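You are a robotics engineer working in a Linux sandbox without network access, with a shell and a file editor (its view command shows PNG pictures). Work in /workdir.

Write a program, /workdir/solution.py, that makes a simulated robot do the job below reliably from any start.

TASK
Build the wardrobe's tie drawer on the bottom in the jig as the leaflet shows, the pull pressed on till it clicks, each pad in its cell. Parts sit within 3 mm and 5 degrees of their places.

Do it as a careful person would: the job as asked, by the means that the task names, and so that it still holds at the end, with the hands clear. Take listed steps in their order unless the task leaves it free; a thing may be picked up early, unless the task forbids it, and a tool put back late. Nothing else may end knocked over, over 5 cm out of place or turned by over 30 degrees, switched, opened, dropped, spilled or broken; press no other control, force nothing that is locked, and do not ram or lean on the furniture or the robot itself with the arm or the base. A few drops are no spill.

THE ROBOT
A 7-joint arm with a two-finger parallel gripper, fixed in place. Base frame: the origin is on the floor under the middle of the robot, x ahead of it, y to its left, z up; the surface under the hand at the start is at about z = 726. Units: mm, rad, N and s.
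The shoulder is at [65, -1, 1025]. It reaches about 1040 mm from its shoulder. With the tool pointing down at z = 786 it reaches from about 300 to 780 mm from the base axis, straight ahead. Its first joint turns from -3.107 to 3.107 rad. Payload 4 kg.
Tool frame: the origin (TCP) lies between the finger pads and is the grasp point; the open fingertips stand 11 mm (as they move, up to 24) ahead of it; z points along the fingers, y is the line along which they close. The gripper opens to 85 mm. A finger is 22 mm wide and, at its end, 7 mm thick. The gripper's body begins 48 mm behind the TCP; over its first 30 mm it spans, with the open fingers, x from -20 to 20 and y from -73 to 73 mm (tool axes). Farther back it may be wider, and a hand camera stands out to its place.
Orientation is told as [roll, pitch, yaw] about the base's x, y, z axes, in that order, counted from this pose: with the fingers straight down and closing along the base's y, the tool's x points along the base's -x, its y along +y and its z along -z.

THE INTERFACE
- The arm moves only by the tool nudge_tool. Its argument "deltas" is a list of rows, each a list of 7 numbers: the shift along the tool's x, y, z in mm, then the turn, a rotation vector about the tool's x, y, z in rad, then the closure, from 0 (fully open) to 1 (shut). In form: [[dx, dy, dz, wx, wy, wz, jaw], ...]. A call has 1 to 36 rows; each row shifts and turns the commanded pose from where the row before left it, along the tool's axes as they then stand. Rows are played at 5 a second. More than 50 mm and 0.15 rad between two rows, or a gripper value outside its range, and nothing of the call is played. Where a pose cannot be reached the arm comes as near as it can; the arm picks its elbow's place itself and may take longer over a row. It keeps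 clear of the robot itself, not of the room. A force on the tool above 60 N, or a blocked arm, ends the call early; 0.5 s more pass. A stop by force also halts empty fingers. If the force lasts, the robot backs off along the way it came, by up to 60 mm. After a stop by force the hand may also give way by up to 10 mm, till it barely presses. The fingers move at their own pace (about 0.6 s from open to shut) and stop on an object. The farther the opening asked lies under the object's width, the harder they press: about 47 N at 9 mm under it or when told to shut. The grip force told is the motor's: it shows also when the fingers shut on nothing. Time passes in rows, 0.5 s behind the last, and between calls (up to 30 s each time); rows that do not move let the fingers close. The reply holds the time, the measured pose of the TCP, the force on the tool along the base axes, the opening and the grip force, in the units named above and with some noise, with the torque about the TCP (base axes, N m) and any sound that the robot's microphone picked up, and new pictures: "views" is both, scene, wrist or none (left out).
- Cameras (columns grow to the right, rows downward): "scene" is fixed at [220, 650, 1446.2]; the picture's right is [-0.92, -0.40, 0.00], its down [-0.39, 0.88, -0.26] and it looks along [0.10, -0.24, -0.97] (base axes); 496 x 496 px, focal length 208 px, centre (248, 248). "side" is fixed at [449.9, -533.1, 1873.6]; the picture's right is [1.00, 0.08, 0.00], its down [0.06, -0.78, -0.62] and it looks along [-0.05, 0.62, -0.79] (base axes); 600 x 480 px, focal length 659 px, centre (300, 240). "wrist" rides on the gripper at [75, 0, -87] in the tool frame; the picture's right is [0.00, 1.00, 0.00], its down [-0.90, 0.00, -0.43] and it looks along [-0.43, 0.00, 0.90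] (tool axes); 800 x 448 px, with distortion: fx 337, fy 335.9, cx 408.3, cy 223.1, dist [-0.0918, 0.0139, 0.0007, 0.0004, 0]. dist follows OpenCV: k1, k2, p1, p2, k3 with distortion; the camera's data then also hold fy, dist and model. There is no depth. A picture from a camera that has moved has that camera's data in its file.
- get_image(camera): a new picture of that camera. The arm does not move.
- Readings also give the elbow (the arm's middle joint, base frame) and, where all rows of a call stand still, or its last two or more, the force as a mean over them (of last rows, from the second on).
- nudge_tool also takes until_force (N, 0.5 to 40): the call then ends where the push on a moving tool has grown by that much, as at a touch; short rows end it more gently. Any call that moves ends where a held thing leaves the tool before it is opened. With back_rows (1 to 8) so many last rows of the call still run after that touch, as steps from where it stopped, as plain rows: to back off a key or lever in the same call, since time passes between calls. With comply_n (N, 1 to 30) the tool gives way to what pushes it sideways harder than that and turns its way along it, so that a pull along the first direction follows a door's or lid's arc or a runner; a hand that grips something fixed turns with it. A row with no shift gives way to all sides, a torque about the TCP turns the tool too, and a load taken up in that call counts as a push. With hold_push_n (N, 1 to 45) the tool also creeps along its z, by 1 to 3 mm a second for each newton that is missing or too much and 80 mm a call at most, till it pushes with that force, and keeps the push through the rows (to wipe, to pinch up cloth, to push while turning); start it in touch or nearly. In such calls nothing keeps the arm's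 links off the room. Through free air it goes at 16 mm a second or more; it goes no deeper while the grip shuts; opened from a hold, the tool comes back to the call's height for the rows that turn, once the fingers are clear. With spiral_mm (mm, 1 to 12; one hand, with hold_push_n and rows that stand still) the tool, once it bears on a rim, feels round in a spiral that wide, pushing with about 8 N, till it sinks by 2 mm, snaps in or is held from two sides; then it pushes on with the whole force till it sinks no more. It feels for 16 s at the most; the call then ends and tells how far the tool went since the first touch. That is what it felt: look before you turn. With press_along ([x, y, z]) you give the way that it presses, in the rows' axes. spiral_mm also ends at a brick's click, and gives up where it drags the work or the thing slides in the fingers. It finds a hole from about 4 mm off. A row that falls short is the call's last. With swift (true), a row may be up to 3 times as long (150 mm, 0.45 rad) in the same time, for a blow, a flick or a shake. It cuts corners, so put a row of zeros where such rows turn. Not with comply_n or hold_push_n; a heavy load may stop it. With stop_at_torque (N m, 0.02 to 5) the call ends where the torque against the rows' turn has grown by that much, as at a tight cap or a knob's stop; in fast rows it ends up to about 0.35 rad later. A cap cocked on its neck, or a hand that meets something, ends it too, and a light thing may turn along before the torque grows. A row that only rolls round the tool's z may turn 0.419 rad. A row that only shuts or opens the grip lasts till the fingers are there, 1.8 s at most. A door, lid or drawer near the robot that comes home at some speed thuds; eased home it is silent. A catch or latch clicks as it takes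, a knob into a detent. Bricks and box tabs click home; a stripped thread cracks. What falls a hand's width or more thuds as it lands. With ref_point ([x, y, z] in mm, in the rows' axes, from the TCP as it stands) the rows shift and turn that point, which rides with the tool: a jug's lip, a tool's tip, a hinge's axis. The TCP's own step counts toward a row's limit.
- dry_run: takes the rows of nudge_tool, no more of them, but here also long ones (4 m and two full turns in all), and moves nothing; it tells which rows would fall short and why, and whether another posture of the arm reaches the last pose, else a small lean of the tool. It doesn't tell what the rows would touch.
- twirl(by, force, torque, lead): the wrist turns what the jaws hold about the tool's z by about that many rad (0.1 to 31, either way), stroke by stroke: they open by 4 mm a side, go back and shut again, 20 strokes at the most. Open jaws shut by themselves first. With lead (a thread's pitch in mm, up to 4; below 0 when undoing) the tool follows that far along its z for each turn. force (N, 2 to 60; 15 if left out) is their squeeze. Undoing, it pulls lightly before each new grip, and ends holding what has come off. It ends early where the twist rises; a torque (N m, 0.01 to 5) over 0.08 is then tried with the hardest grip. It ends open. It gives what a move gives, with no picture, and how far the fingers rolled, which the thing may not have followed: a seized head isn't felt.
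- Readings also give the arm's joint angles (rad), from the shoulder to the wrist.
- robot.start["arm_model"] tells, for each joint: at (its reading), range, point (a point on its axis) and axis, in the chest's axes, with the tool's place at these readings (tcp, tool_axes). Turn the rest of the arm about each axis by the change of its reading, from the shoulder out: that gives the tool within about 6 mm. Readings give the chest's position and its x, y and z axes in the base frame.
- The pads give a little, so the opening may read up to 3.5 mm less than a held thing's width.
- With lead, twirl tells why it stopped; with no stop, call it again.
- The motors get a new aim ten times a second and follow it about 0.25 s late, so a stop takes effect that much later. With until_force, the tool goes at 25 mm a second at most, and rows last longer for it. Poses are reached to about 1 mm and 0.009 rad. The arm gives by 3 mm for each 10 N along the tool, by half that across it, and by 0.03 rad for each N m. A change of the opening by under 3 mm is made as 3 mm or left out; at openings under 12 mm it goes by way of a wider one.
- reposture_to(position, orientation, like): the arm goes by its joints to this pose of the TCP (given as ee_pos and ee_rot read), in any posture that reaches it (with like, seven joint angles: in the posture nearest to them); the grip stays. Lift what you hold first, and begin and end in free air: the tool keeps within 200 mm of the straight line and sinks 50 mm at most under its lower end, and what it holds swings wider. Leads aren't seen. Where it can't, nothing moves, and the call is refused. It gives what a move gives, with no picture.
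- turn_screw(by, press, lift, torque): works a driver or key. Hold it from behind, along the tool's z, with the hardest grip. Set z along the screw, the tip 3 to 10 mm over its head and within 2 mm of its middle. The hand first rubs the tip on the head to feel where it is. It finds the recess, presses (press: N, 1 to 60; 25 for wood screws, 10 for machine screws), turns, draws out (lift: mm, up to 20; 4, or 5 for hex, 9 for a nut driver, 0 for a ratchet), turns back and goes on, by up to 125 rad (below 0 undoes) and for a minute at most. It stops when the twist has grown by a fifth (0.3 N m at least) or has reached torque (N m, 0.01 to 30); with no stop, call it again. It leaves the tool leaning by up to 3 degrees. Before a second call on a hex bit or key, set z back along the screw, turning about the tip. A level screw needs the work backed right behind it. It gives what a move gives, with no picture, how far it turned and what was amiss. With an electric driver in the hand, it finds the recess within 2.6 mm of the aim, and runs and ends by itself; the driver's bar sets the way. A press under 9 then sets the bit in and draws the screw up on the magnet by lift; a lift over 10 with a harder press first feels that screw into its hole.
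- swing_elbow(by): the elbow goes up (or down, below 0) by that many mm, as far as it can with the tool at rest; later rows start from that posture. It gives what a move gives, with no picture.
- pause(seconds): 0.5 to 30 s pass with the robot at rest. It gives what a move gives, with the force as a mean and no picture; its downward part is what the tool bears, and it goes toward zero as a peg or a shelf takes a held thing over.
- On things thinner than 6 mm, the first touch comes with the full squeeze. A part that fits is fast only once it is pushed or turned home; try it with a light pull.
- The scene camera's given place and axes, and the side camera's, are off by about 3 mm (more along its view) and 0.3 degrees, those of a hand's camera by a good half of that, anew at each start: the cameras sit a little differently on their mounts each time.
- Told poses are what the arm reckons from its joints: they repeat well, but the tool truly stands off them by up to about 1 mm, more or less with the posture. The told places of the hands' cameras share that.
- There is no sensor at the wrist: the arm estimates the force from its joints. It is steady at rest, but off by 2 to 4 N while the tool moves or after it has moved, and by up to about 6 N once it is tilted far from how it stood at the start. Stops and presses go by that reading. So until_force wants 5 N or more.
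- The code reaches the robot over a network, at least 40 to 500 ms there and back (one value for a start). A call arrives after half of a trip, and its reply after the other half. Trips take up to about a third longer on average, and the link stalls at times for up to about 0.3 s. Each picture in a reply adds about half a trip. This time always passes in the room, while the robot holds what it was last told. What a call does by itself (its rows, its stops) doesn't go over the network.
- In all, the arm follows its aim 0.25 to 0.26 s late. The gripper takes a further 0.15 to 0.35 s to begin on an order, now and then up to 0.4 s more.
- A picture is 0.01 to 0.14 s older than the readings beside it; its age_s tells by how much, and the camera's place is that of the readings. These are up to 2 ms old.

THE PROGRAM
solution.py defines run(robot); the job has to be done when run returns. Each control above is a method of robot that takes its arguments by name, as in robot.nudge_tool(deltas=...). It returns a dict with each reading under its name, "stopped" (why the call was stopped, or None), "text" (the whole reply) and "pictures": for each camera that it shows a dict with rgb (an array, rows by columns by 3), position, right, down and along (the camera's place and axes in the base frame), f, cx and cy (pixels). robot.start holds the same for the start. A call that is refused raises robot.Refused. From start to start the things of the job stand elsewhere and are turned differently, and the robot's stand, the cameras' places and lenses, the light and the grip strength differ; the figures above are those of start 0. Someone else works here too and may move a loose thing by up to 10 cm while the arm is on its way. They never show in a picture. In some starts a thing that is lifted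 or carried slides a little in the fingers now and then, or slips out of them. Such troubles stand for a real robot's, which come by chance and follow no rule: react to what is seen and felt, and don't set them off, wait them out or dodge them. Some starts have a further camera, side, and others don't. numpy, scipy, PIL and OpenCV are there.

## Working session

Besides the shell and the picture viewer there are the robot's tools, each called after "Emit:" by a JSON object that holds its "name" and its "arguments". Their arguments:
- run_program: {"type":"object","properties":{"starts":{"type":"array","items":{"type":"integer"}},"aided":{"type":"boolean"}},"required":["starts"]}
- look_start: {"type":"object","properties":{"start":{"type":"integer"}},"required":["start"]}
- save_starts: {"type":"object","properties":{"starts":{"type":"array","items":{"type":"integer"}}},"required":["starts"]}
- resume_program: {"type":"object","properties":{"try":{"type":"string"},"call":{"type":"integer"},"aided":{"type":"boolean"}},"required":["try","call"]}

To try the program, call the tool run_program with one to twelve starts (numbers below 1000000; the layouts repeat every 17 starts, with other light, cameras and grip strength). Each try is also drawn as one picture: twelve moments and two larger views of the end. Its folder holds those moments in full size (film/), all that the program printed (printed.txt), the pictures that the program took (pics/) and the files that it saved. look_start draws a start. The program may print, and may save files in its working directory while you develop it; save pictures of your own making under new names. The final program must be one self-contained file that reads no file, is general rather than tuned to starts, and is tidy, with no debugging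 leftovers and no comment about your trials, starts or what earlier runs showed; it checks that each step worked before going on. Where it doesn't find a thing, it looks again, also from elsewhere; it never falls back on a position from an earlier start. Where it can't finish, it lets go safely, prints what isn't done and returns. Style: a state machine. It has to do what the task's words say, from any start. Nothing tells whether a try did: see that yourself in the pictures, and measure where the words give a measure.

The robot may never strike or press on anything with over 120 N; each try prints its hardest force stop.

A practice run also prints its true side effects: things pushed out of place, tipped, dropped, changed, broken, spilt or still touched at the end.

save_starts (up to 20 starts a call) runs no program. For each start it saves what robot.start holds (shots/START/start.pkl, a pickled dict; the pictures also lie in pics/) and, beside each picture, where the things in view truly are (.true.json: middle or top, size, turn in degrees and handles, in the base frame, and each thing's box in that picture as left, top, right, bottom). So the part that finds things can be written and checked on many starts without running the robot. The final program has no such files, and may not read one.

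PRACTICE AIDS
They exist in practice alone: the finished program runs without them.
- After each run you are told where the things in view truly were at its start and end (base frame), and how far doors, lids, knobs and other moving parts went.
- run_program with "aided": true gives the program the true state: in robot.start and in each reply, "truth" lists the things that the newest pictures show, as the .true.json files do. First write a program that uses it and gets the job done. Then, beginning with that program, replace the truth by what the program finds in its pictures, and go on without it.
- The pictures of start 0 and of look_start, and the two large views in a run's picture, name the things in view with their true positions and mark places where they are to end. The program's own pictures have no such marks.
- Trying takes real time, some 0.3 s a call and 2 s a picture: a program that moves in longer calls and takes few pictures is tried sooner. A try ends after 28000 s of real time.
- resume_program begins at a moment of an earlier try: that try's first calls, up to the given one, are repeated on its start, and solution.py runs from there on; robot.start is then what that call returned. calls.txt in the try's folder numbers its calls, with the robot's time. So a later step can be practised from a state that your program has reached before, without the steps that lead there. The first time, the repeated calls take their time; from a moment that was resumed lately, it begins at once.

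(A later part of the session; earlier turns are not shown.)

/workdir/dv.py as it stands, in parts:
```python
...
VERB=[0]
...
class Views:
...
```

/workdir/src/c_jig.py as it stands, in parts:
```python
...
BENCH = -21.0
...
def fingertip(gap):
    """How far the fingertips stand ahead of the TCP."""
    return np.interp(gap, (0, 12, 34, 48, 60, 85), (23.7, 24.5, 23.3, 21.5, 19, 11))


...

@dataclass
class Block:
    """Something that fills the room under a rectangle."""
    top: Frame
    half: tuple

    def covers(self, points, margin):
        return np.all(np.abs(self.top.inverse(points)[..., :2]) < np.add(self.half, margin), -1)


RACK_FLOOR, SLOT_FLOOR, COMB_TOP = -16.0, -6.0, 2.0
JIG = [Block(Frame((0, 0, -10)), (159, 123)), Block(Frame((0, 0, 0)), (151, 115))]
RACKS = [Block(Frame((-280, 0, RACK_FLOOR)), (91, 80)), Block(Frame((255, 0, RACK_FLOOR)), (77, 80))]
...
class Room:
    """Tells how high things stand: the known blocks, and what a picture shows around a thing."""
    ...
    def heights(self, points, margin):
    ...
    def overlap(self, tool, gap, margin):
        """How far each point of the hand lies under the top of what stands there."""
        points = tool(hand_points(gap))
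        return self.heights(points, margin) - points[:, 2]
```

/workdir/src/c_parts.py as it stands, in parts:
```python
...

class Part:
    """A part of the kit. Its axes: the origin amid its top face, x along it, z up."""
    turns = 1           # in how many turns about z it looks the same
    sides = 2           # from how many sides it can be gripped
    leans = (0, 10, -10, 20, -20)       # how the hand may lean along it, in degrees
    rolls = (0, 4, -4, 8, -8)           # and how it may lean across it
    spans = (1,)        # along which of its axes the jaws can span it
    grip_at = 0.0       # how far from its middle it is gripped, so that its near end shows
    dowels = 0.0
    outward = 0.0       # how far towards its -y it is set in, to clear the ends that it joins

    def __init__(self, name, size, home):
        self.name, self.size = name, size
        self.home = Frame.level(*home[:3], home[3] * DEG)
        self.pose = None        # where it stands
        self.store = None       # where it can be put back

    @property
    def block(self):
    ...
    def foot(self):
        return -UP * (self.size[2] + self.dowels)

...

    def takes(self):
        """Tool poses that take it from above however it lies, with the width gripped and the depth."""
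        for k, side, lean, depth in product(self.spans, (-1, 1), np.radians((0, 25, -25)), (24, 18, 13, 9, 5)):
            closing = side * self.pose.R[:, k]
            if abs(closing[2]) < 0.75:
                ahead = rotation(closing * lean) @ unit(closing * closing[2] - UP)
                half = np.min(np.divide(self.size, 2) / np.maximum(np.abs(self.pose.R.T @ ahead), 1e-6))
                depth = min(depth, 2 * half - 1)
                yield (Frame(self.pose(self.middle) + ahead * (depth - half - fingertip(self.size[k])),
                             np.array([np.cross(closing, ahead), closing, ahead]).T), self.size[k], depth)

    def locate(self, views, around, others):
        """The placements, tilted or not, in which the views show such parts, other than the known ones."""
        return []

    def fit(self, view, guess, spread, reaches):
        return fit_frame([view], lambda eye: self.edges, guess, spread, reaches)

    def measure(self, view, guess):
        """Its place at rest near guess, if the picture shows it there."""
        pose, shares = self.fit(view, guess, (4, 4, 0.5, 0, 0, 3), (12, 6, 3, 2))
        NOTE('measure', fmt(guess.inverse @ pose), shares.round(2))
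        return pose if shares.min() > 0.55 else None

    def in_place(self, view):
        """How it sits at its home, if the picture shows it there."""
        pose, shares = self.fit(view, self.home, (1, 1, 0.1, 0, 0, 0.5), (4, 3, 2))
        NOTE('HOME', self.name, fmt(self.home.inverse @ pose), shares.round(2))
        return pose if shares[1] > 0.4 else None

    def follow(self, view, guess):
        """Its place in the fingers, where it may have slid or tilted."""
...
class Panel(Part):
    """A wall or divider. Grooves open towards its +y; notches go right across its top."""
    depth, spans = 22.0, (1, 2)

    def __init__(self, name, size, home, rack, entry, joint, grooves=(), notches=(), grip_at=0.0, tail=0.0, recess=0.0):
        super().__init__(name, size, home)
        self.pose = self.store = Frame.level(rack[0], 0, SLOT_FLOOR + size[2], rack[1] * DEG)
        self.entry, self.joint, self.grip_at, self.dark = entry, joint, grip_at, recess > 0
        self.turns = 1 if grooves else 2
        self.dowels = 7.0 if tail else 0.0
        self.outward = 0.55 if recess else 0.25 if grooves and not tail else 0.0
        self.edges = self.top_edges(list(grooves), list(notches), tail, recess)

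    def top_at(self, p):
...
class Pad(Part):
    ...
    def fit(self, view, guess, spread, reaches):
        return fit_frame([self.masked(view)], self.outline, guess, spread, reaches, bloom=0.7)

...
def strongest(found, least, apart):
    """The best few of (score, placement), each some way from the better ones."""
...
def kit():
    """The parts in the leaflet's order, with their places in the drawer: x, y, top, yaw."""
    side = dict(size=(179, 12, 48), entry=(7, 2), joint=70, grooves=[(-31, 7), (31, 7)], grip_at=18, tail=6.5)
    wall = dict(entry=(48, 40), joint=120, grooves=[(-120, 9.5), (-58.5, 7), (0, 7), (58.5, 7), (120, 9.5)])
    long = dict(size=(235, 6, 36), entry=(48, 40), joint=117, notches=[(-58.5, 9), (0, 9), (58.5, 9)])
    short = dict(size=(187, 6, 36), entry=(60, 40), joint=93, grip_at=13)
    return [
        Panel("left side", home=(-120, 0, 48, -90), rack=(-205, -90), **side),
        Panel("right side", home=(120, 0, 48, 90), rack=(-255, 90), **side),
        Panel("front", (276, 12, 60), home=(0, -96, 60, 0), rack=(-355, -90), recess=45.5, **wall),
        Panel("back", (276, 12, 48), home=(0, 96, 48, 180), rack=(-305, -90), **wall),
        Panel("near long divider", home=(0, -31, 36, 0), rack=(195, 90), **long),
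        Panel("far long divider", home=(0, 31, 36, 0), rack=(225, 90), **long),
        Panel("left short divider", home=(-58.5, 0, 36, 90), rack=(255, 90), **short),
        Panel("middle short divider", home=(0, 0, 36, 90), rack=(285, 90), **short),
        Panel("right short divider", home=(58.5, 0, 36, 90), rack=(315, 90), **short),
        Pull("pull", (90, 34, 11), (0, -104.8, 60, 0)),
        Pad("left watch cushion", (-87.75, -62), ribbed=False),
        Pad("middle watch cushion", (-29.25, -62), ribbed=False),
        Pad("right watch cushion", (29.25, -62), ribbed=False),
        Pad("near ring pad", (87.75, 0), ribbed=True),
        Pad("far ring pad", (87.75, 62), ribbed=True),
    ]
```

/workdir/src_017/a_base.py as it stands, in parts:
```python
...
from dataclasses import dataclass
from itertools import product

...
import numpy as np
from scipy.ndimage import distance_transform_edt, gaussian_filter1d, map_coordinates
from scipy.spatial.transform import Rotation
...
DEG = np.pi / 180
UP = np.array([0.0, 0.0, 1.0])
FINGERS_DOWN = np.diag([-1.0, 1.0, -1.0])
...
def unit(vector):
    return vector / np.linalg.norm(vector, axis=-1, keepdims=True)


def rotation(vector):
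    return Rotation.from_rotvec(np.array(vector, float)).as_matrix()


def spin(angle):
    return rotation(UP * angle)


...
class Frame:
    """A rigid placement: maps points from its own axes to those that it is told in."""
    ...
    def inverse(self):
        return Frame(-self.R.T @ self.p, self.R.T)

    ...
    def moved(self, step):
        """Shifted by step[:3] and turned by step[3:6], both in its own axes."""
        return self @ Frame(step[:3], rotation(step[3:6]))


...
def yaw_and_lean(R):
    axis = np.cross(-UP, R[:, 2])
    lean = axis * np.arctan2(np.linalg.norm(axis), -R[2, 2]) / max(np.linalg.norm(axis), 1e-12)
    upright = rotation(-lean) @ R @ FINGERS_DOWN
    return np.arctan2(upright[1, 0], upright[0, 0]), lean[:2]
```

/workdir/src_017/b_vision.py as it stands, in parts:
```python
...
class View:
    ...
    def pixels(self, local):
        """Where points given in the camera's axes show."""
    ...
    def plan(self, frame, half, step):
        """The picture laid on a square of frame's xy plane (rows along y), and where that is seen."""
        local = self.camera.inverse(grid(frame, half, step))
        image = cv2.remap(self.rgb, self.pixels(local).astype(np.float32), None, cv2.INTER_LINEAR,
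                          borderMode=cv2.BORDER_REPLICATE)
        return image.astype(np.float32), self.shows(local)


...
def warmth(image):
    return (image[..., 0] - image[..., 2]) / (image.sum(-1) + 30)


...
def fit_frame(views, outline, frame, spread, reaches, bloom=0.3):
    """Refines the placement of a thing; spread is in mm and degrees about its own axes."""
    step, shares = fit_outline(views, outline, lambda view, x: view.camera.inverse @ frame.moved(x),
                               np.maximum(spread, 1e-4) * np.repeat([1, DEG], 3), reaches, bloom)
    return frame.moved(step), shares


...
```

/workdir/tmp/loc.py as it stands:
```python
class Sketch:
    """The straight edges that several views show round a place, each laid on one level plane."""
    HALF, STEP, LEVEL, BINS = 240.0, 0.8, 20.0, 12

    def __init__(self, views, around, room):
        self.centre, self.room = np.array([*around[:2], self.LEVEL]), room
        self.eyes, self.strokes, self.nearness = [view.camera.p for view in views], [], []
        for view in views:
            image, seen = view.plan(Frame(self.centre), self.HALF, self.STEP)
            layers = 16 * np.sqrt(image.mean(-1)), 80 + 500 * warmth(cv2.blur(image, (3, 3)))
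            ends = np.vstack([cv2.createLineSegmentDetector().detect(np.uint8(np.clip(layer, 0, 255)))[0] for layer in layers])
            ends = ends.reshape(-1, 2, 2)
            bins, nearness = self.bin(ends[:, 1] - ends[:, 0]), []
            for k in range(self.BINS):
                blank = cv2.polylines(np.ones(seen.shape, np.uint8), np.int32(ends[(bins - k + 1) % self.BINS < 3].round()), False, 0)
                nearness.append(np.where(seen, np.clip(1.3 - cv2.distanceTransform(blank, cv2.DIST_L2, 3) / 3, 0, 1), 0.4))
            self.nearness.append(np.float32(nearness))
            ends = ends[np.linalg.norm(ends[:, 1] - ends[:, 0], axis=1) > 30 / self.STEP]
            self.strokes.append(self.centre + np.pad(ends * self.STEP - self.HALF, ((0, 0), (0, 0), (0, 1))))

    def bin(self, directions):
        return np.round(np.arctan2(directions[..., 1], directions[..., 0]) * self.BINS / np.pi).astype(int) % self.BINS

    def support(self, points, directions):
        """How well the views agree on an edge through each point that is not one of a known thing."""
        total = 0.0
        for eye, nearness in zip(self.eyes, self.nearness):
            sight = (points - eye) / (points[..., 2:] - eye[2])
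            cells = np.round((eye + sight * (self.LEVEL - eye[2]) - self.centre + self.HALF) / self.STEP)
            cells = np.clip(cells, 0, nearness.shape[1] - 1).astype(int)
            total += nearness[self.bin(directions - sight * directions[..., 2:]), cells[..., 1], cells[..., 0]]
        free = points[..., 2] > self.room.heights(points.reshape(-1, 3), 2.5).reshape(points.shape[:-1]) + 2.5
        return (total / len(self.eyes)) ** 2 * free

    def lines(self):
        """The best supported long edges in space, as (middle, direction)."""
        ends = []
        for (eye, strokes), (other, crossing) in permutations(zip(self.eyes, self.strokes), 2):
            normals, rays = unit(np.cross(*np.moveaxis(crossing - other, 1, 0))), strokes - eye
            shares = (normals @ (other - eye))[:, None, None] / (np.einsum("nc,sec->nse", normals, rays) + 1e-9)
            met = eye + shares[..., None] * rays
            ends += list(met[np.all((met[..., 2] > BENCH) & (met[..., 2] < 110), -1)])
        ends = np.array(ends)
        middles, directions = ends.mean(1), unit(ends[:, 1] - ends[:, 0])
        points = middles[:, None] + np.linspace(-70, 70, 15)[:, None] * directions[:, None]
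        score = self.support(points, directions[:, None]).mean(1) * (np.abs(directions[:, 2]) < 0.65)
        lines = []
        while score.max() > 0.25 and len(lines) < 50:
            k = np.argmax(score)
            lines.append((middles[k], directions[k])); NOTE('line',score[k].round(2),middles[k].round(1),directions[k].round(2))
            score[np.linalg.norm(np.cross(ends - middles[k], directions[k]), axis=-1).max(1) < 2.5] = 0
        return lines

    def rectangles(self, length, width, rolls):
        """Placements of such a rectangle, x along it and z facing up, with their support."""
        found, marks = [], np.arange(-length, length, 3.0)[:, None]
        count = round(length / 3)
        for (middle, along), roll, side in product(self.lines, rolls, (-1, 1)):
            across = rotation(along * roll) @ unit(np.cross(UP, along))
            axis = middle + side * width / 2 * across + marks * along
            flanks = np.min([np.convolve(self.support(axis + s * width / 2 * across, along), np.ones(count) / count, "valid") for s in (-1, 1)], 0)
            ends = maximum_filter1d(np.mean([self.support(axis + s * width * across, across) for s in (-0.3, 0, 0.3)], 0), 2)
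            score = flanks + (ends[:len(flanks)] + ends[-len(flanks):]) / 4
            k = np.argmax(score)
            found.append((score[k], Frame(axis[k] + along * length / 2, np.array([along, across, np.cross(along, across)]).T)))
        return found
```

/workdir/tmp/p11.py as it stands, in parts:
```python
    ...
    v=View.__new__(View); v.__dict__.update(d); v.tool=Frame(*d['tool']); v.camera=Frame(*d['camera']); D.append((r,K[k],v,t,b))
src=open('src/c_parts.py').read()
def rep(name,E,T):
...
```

View /workdir/tmp/o.png

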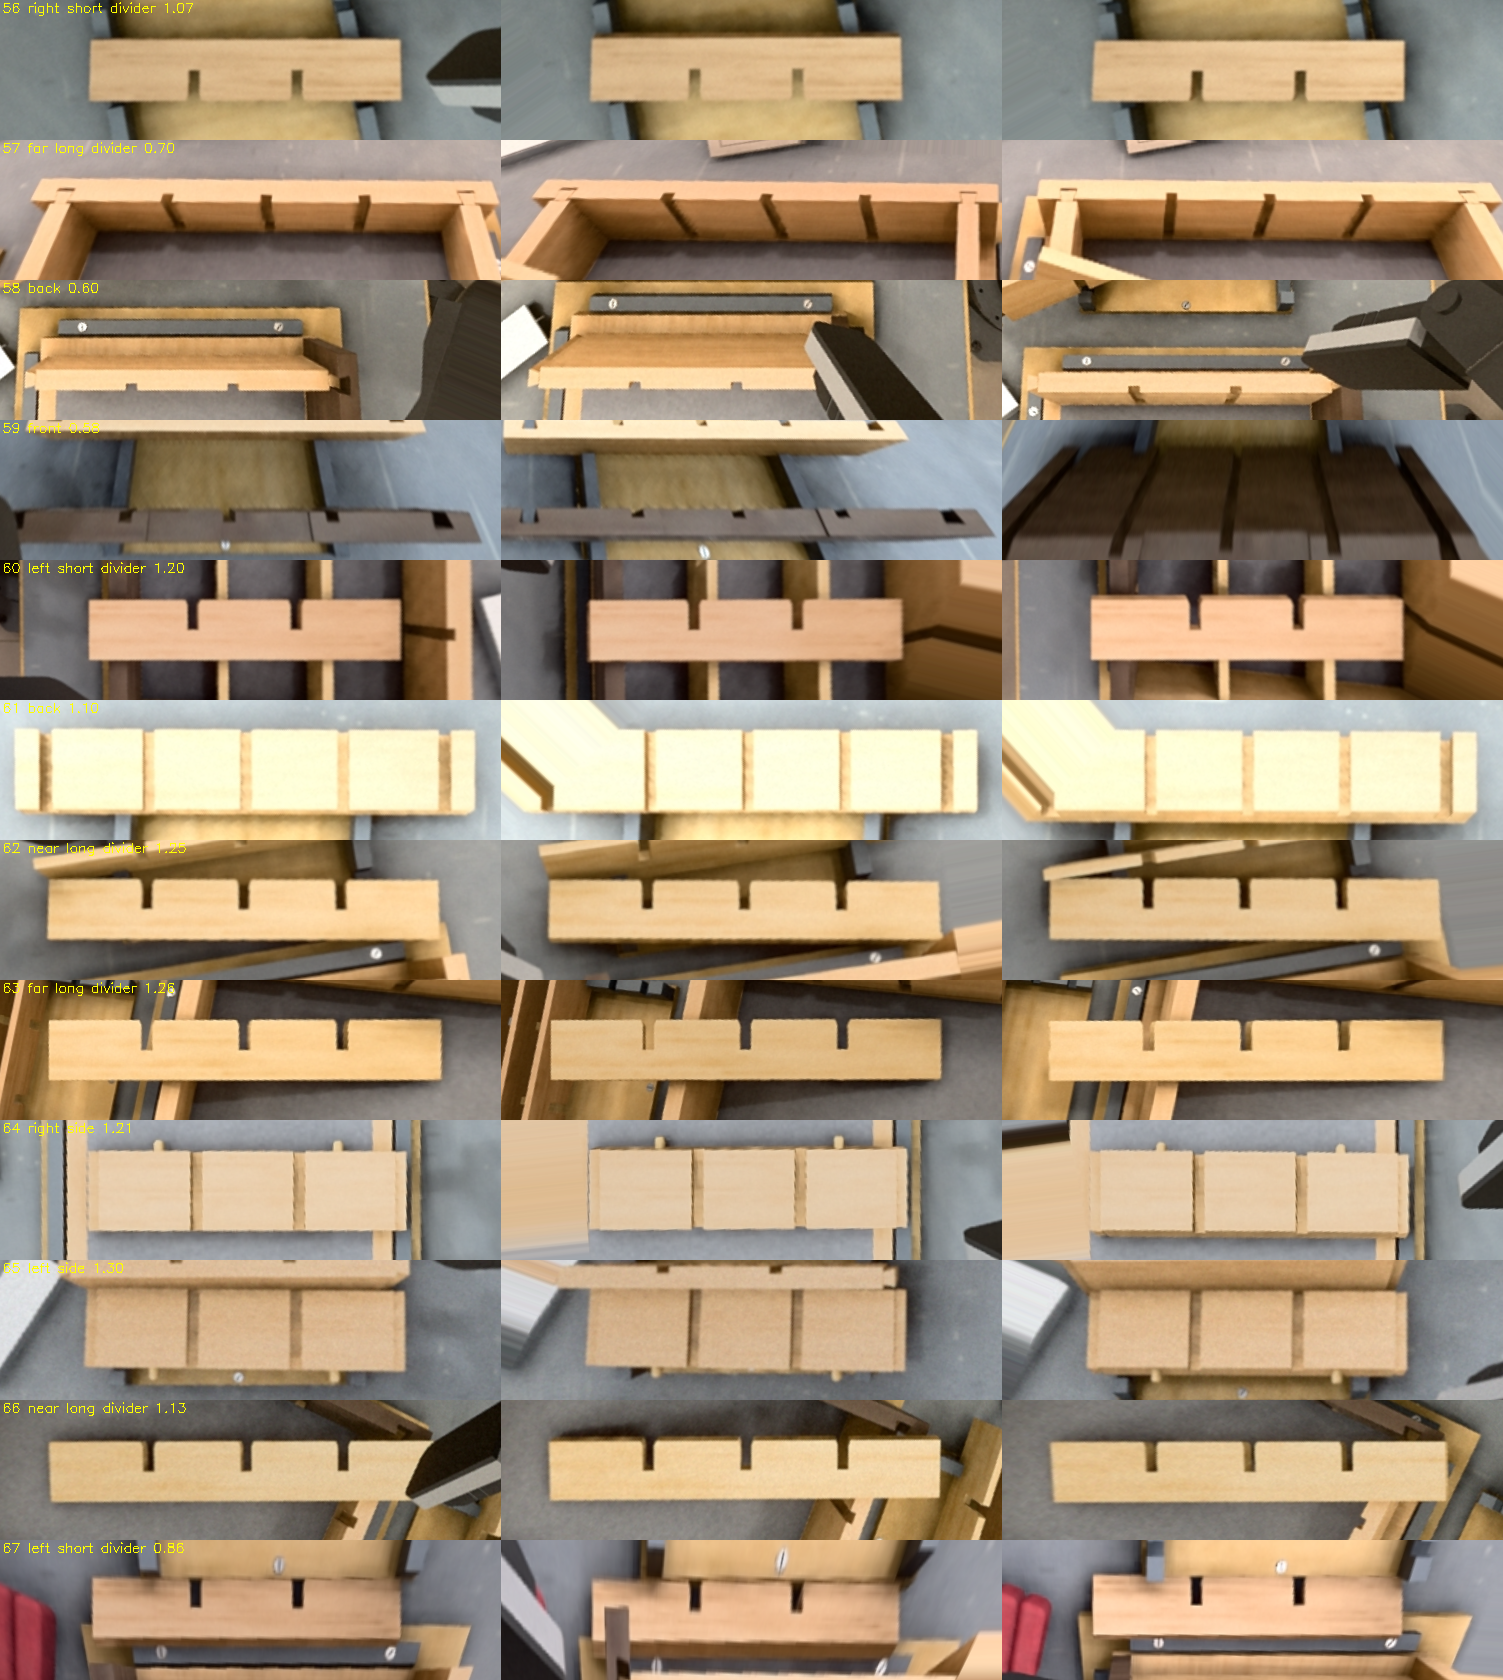

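```bash
cd /workdir && cp -r src src_020 && python - <<'EOF'
import re
def sub(f,a,b,n=1):
    s=open(f).read(); assert s.count(a)>=1,(f,a); assert n!=1 or s.count(a)==1,(f,a,s.count(a)); open(f,'w').write(s.replace(a,b))
sub('src/a_base.py','from itertools import product','from itertools import permutations, product')
sub('src/a_base.py','gaussian_filter1d, map_coordinates','gaussian_filter1d, map_coordinates, maximum_filter1d')
open('src/c_jig.py','a').write('''class Sketch:
    """The straight edges that several views show round a place, for finding a fallen part of some length."""
    HALF, STEP, LEVEL, BINS = 240.0, 0.8, 20.0, 12

    def __init__(self, views, around, room, length):
        self.centre, self.room, self.length = np.array([*around[:2], self.LEVEL]), room, length
        self.eyes, self.strokes, self.nearness = [view.camera.p for view in views], [], []
        for view in views:
            image, seen = view.plan(Frame(self.centre), self.HALF, self.STEP)
            layers = 16 * np.sqrt(image.mean(-1)), 80 + 500 * warmth(cv2.blur(image, (3, 3)))
            found = [cv2.createLineSegmentDetector().detect(np.uint8(np.clip(layer, 0, 255)))[0] for layer in layers]
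            ends = np.vstack([np.reshape(ends, (-1, 2, 2)) for ends in found if ends is not None])
            bins, nearness = self.bin(ends[:, 1] - ends[:, 0]), []
            for k in range(self.BINS):
                strokes = np.int32(ends[(bins - k + 1) % self.BINS < 3].round())
                blank = cv2.polylines(np.ones(seen.shape, np.uint8), strokes, False, 0)
                nearness.append(np.where(seen, np.clip(1.3 - cv2.distanceTransform(blank, cv2.DIST_L2, 3) / 3, 0, 1), 0.4))
            self.nearness.append(np.float32(nearness))
            ends = ends[np.linalg.norm(ends[:, 1] - ends[:, 0], axis=1) > 30 / self.STEP]
            self.strokes.append(self.centre + np.pad(ends * self.STEP - self.HALF, ((0, 0), (0, 0), (0, 1))))
        self.lines = self.triangulate()

    def bin(self, directions):
        return np.round(np.arctan2(directions[..., 1], directions[..., 0]) * self.BINS / np.pi).astype(int) % self.BINS

    def support(self, points, directions):
        """How well the views agree on an edge through each point that is not one of a known thing."""
        total = 0.0
        for eye, nearness in zip(self.eyes, self.nearness):
            sight = (points - eye) / (points[..., 2:] - eye[2])
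            cells = np.round((eye + sight * (self.LEVEL - eye[2]) - self.centre + self.HALF) / self.STEP)
            cells = np.clip(cells, 0, nearness.shape[1] - 1).astype(int)
            total += nearness[self.bin(directions - sight * directions[..., 2:]), cells[..., 1], cells[..., 0]]
        free = points[..., 2] > self.room.heights(points.reshape(-1, 3), 2.5).reshape(points.shape[:-1]) + 2.5
        return (total / len(self.eyes)) ** 2 * free

    def triangulate(self):
        """The best supported long edges in space, as (middle, direction)."""
        ends = []
        for (eye, strokes), (other, crossing) in permutations(zip(self.eyes, self.strokes), 2):
            normals, rays = unit(np.cross(*np.moveaxis(crossing - other, 1, 0))), strokes - eye
            shares = (normals @ (other - eye))[:, None, None] / (np.einsum("nc,sec->nse", normals, rays) + 1e-9)
            met = eye + shares[..., None] * rays
            ends.append(met[np.all((met[..., 2] > BENCH) & (met[..., 2] < 110), -1)])
        ends = np.vstack(ends)
        middles, directions = ends.mean(1), unit(ends[:, 1] - ends[:, 0])
        points = middles[:, None] + np.linspace(-1, 1, 15)[:, None] * min(70, 0.4 * self.length) * directions[:, None]
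        score = self.support(points, directions[:, None]).mean(1) * (np.abs(directions[:, 2]) < 0.65)
        lines = []
        while score.max(initial=0) > 0.25 and len(lines) < 50:
            k = np.argmax(score)
            lines.append((middles[k], directions[k]))
            score[np.linalg.norm(np.cross(ends - middles[k], directions[k]), axis=-1).max(1) < 2.5] = 0
        return lines

    def rectangles(self, width, rolls):
        """The best placements of such a face, x along it and z facing up, with their support."""
        marks, count, found = np.arange(-self.length, self.length, 3.0)[:, None], round(self.length / 3), []
        for (middle, along), roll, side in product(self.lines, np.radians(rolls), (-1, 1)):
            across = rotation(along * roll) @ unit(np.cross(UP, along))
            axis = middle + side * width / 2 * across + marks * along
            flanks = np.min([np.convolve(self.support(axis + s * width * across, along), np.ones(count) / count, "valid")
                             for s in (-0.5, 0.5)], 0)
            ends = maximum_filter1d(np.mean([self.support(axis + s * width * across, across) for s in (-0.3, 0, 0.3)], 0), 2)
            score = flanks + (ends[:len(flanks)] + ends[-len(flanks):]) / 4
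            k = np.argmax(score)
            R = np.array([along, across, np.cross(along, across)]).T
            found.append((score[k], Frame(axis[k] + along * self.length / 2, R)))
        return sorted(found, key=lambda item: -item[0])[:8]


''')
P='src/c_parts.py'
sub(P,'''    dowels = 0.0
    outward''','''    dowels = tail = 0.0     # how far its dowels and its dovetails stand out
    outward''')
sub(P,'''        self.store = None       # where it can be put back
''','''        self.store = None       # where it can be put back
        self.bearing = np.zeros(3)      # where its x axis pointed when it left the fingers
''')
s=open(P).read(); a=s.index('    def takes(self):'); b=s.index('    def fit(self, view, guess, spread, reaches):\n        return fit_frame([view]')
s=s[:a]+'''    def takes(self):
        """The ways to take it from above however it lies."""
        for k, side, lean, depth, mark in product(self.spans, (-1, 1), np.radians((0, 25, -25)), (24, 18, 13, 9, 5), self.marks):
            closing = side * self.pose.R[:, k]
            if abs(closing[2]) < 0.75:
                ahead = rotation(closing * lean) @ unit(closing * closing[2] - UP)
                half = np.min(np.divide(self.size, 2) / np.maximum(np.abs(self.pose.R.T @ ahead), 1e-6))
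                depth = min(depth, 2 * half - 1)
                tool = Frame(self.pose(self.middle + (mark, 0, 0)) + ahead * (depth - half - fingertip(self.size[k])),
                             np.array([np.cross(closing, ahead), closing, ahead]).T)
                yield Take(tool, self.size[k] + 16, self.size[k], tool.inverse @ self.pose, min(depth, 18) - abs(mark) / 15)

    def locate(self, views, around, others):
        """The placements, tilted or not, in which the views show such parts, other than the known ones."""
        sketch = Sketch(views, around, Room([other.block for other in others]), self.size[0] + 2 * self.tail)
        flanks = np.array(list(product(np.linspace(-0.45, 0.45, 19), (-0.5, 0.5), (0, -1)))) * self.size
        found = []
        for k in (1, 2):
            rolls, leans = (range(-56, 57, 4), [0]) if self.size[k] > 20 else ((-25, 0, 25), range(-32, 33, 8))
            for (score, face), lean, x, y in product(sketch.rectangles(self.size[k], rolls), leans, (-1, 1), (-1, 1)):
                box = face.moved([0, 0, 0, lean * DEG, 0, 0]).moved([0, 0, -self.size[3 - k] / 2, (k - 1) * np.pi / 2, 0, 0])
                pose = box @ Frame(R=np.diag([x, y, x * y])) @ Frame(-self.middle)
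                score += sketch.support(pose(flanks), pose.R[:, 0]).mean() / 2 + self.cuts_shown(sketch, pose)
                found.append((score + 0.2 * pose.R[2, 2] + 0.05 * self.bearing @ pose.R[:, 0], pose))
        return strongest(found, 1.0, np.inf)

    def cuts_shown(self, sketch, pose):
        """Above 0 if the sketch has the cuts that the part would show, lying at pose."""
        return 0.0

'''+s[b:]
s=s.replace('''class Part:
''','''@dataclass
class Take:
    """A way to take a fallen part."""
    tool: Frame
    gap: float          # how far the jaws are open on the way in
    width: float        # and once they hold it
    held: Frame         # the part in the tool's axes
    merit: float


class Part:
''')
s=s.replace('''    grip_at = 0.0  ''','''    marks = (0,)        # where along it it can be taken after a fall
    grip_at = 0.0  ''')
s=s.replace('''    depth, spans = 22.0, (1, 2)

    def __init__(self, name, size, home, rack, entry, joint, grooves=(), notches=(), grip_at=0.0, tail=0.0, recess=0.0):
''','''    depth, spans, marks = 22.0, (2,), (0, 15, -15, 30, -30, 70, -70)

    def __init__(self, name, size, home, rack, entry, joint, grooves=(), notches=(), slits=(), grip_at=0.0, tail=0.0,
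                 recess=0.0):
''')
s=s.replace('"""A wall or divider. Grooves open towards its +y; notches go right across its top."""','"""A wall or divider. Grooves open towards its +y; notches are cut into its top, slits into its foot."""')
s=s.replace('''        self.dowels = 7.0 if tail else 0.0
''','''        self.tail, self.dowels = tail, 7.0 if tail else 0.0
        self.cuts = np.array([(middle + x, 0, -size[2] * share) for cuts, *span in
                              ((grooves, 0.1, 0.9), (notches, 0.1, 0.45), (slits, 0.55, 0.9))
                              for middle, _ in cuts for x in (-3.3, 3.3) for share in np.linspace(*span, 5)])
''')
s=s.replace('''    def measure(self, view, guess):
        fits = [''','''    def cuts_shown(self, sketch, pose):
        up = pose.R[2, 1]
        if abs(up) < 0.5 or (up < 0 and self.turns == 1):
            return 0.0
        points = self.cuts + (0, np.sign(up) * self.size[1] / 2, 0)
        return max(sketch.support(pose(points + (x, 0, 0)), pose.R[:, 2]).mean() for x in (-2, 0, 2)) - 0.2

    def takes(self):
        """Also by its faces. If it lies flat the hand comes in aslant, and closing swings it up."""
        yield from super().takes()
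        thickness, aslant = self.size[1], np.arctan2(self.pose.R[2, 1], self.pose.R[2, 2])
        for side, swing, depth, mark in product((-1, 1), np.radians((0, 15, 30, 40, 50)), (18, 13, 10), self.marks):
            swing *= np.sign(aslant)
            if abs(aslant - swing) < 52 * DEG and depth * abs(np.tan(swing)) < 16:
                span = thickness / np.cos(swing) + depth * abs(np.tan(swing))
                grip = Frame((mark, 0, fingertip(thickness) - depth), spin(np.pi * (side < 0)) @ FINGERS_DOWN)
                corner = Frame((0, -np.sign(aslant) * thickness / 2, 0))
                tool = self.pose @ corner @ Frame(R=rotation([-swing, 0, 0])) @ Frame(corner.p * -span / thickness) @ grip
                yield Take(tool, span + 9 + 8 * (swing == 0), thickness, grip.inverse,
                           20 + depth / 2 - abs(swing) * 8 - abs(mark) / 15)

    def measure(self, view, guess):
        fits = [''')
s=s.replace("joint=93, grip_at=13)","joint=93, slits=[(-31, 7), (31, 7)], grip_at=13)")
open(P,'w').write(s)
EOF
cat > tmp/f4.py <<'EOF'
exec(open('dv.py').read().split("if __name__")[0])
import time,re
def case(d,which=-1):
    V=Views(d[5:]); N=open(d+'/notes.txt').read().split('\n'); i=[k for k,l in enumerate(N) if l.startswith('FALLEN')][which]
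    n=[int(l.split()[1]) for l in N[:i] if l.startswith('  view')][-4:]; name=' '.join([l for l in N[:i] if l.startswith('##')][-1].split()[2:])
    spot=np.array([float(x) for x in N[i][8:-1].split()]); K={p.name:p for p in kit()}; others=[]
    for nm,p,R in V.meta[n[0]]['others']: K[nm].pose=Frame(p,R); others.append(K[nm])
    dr=[l for l in N[:i] if l.startswith('DROP')]
    if dr: K[name].bearing=rotation(np.array(dr[-1].split('|')[1].strip(' )').split(),float)*DEG)[:,0]
    return [V[k] for k in n],K[name],spot,others
def wire(v,part,pose,col=(0,255,0),sc=.6):
    im=np.ascontiguousarray(v.rgb[...,::-1]); C=np.array(list(product((-.5,.5),(-.5,.5),(0,-1))))*part.size
    P=v.pixels(v.camera.inverse(pose(C))) if pose else []
    for i in range(len(P)):
        for j in range(i):
            if (np.abs(C[i]-C[j])>0).sum()==1: cv2.line(im,tuple(np.int32(P[i])),tuple(np.int32(P[j])),(0,0,255) if C[i,2]==C[j,2]==0 else col,1,cv2.LINE_AA)
    return cv2.resize(im[:,130:670],None,fx=sc,fy=sc,interpolation=cv2.INTER_AREA)
if __name__=='__main__':
  ims=[]
  for d in sorted(glob.glob('runs/020*')):
    vs,part,spot,others=case(d); t=time.time(); VERB[0]=1
    print(d[-2:],part.name,end=''); P=part.locate(vs,spot,others); VERB[0]=0
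    ims.append(wire(vs[0],part,P and P[0],sc=.7))
    if P:
        part.pose=P[0]; room=Room([o.block for o in others]); W=[]
        for k in part.takes():
            c=max(room.overlap(p,k.gap,1).max() for p in (k.tool,k.tool.moved([0,0,-60,0,0,0]))); W.append((3*max(0,c)-k.merit,c,k))
        s,c,k=min(W,key=lambda w:w[0]); print('        %.1fs'%(time.time()-t),round(s,1),round(c,1),k.width,round(k.gap),(yaw_and_lean(k.tool.R)[1]/DEG).round(),k.held.p.round())
  cv2.imwrite('tmp/o.png',np.vstack([np.hstack(ims[i:i+4]) for i in (0,4,8)]))
EOF
python tmp/f4.py
```

```text
56 right short divider      candidate 2.12 (233.52 -14.13 7.02 | -61.20 -74.04 79.74)
        14.6s -20.9 -2.3 6 28 [  9. -45.] [ 0.  0. 11.]
57 far long divider      candidate 1.59 (14.38 23.45 62.36 | 1.10 -11.32 11.10)
        9.3s -29.0 -42.7 6 23 [  2. -11.] [0. 0. 6.]
58 back      candidate 1.54 (-226.38 26.70 49.39 | -0.09 -0.06 -114.19)
        9.5s -29.0 -48.3 12 29 [-0.  0.] [0. 0. 6.]
59 front      candidate 1.69 (-354.33 2.14 52.24 | -0.10 -0.10 -90.05)
        9.1s -29.0 -44.1 12 29 [-0.  0.] [0. 0. 6.]
60 left short divider      candidate 2.33 (-74.53 -17.87 51.09 | -73.78 -61.26 78.89)
        9.0s -21.0 0.1 6 32 [ -8. -46.] [30. -0.  6.]
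61 back      candidate 2.03 (-389.23 2.30 9.43 | 65.21 -68.35 -73.82)
        9.7s -23.4 -4.2 12 40 [ -2. -46.] [0. 0. 6.]
62 near long divider      candidate 2.3 (202.31 1.01 5.07 | 64.37 76.10 75.55)
        10.1s -3.6 -0.2 36 52 [25.  4.] [ 27. -18.   8.]
63 far long divider      candidate 2.29 (84.13 50.15 41.14 | -4.81 114.74 111.29)
        9.0s -18.7 -6.9 6 32 [-52.  -2.] [70. -0.  6.]
64 right side      candidate 2.3 (40.88 -13.80 7.63 | 68.42 69.85 68.50)
        8.6s -12.4 -1.3 48 64 [25.  0.] [  0. -24.  16.]
65 left side      candidate 1.94 (-246.48 -7.99 10.52 | 64.23 -62.48 -72.93)
        8.1s -20.1 1.1 12 40 [  1. -42.] [0. 0. 6.]
66 near long divider      candidate 2.28 (39.06 -50.28 35.21 | -41.26 -110.82 126.02)
        12.7s -6.9 -15.1 36 52 [ 7. 24.] [  0. -18.  20.]
67 left short divider      candidate 1.89 (147.83 -16.67 7.75 | -38.92 -39.13 83.61)
        13.1s -6.1 4.0 6 30 [ 0. -0.] [ 0.  0. 14.]
```

View /workdir/tmp/o.png

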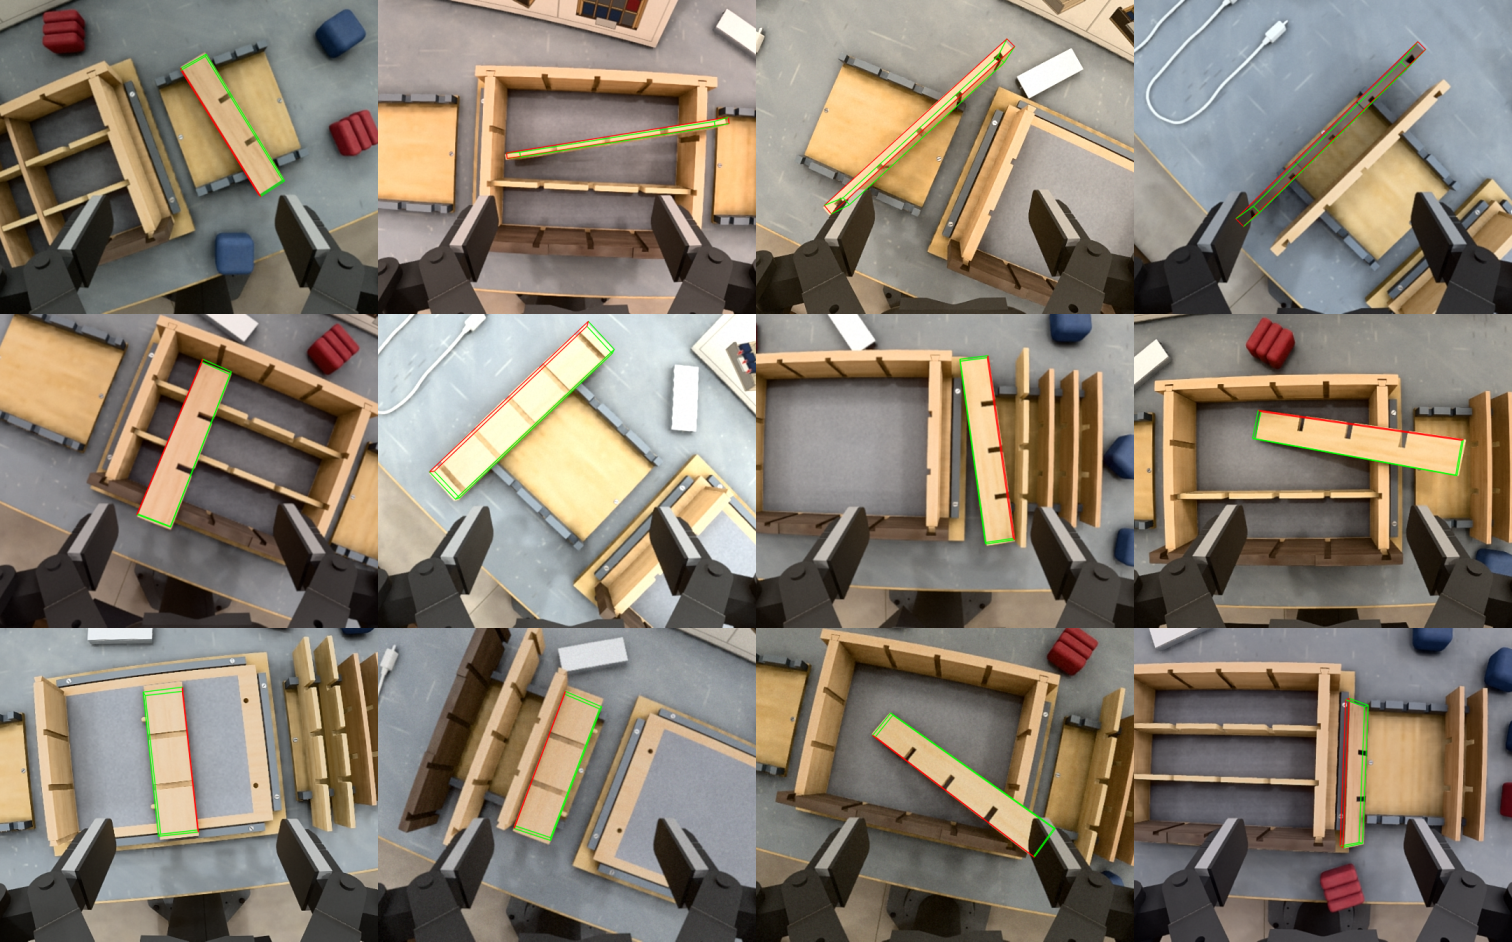

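```bash
cd /workdir && cat > tmp/f5.py <<'EOF'
exec(open('tmp/f4.py').read().split("if __name__=='__main__':\n  ims")[0])
rows=[]
for d,c in (('runs/020_start58',-280),('runs/020_start56',255)):
  vs,part,spot,others=case(d)
  for y in (-75,):
    for v in vs[:3]:
        f=Frame((c,y,0),rotation([np.pi/2,0,0]))
        a=v.plan(Frame((c,y,2)),100,0.25)[0][400-60:400+60][::-1]; b=v.plan(Frame((c,y+5*np.sign(v.camera.p[1]-y),0),f.R),100,0.25)[0][400-90:400+30][::-1]
        im=np.ascontiguousarray(np.hstack([a,b]).clip(0,255).astype(np.uint8))
        for x in range(-100,101,10):
            if (x+c)%50 in (0,5): cv2.putText(im,str(x+c),(400+4*x-14,10),0,.35,(255,255,0),1)
            cv2.line(im,(400+4*x,12),(400+4*x,18),(255,255,0))
        for z in (0,-10,-20): cv2.line(im,(801,29-4*z),(815,29-4*z),(255,255,0))
        rows.append(im)
cv2.imwrite('tmp/o.png',np.vstack(rows)[...,::-1])
EOF
python tmp/f5.py
```

```text
(no output)
```

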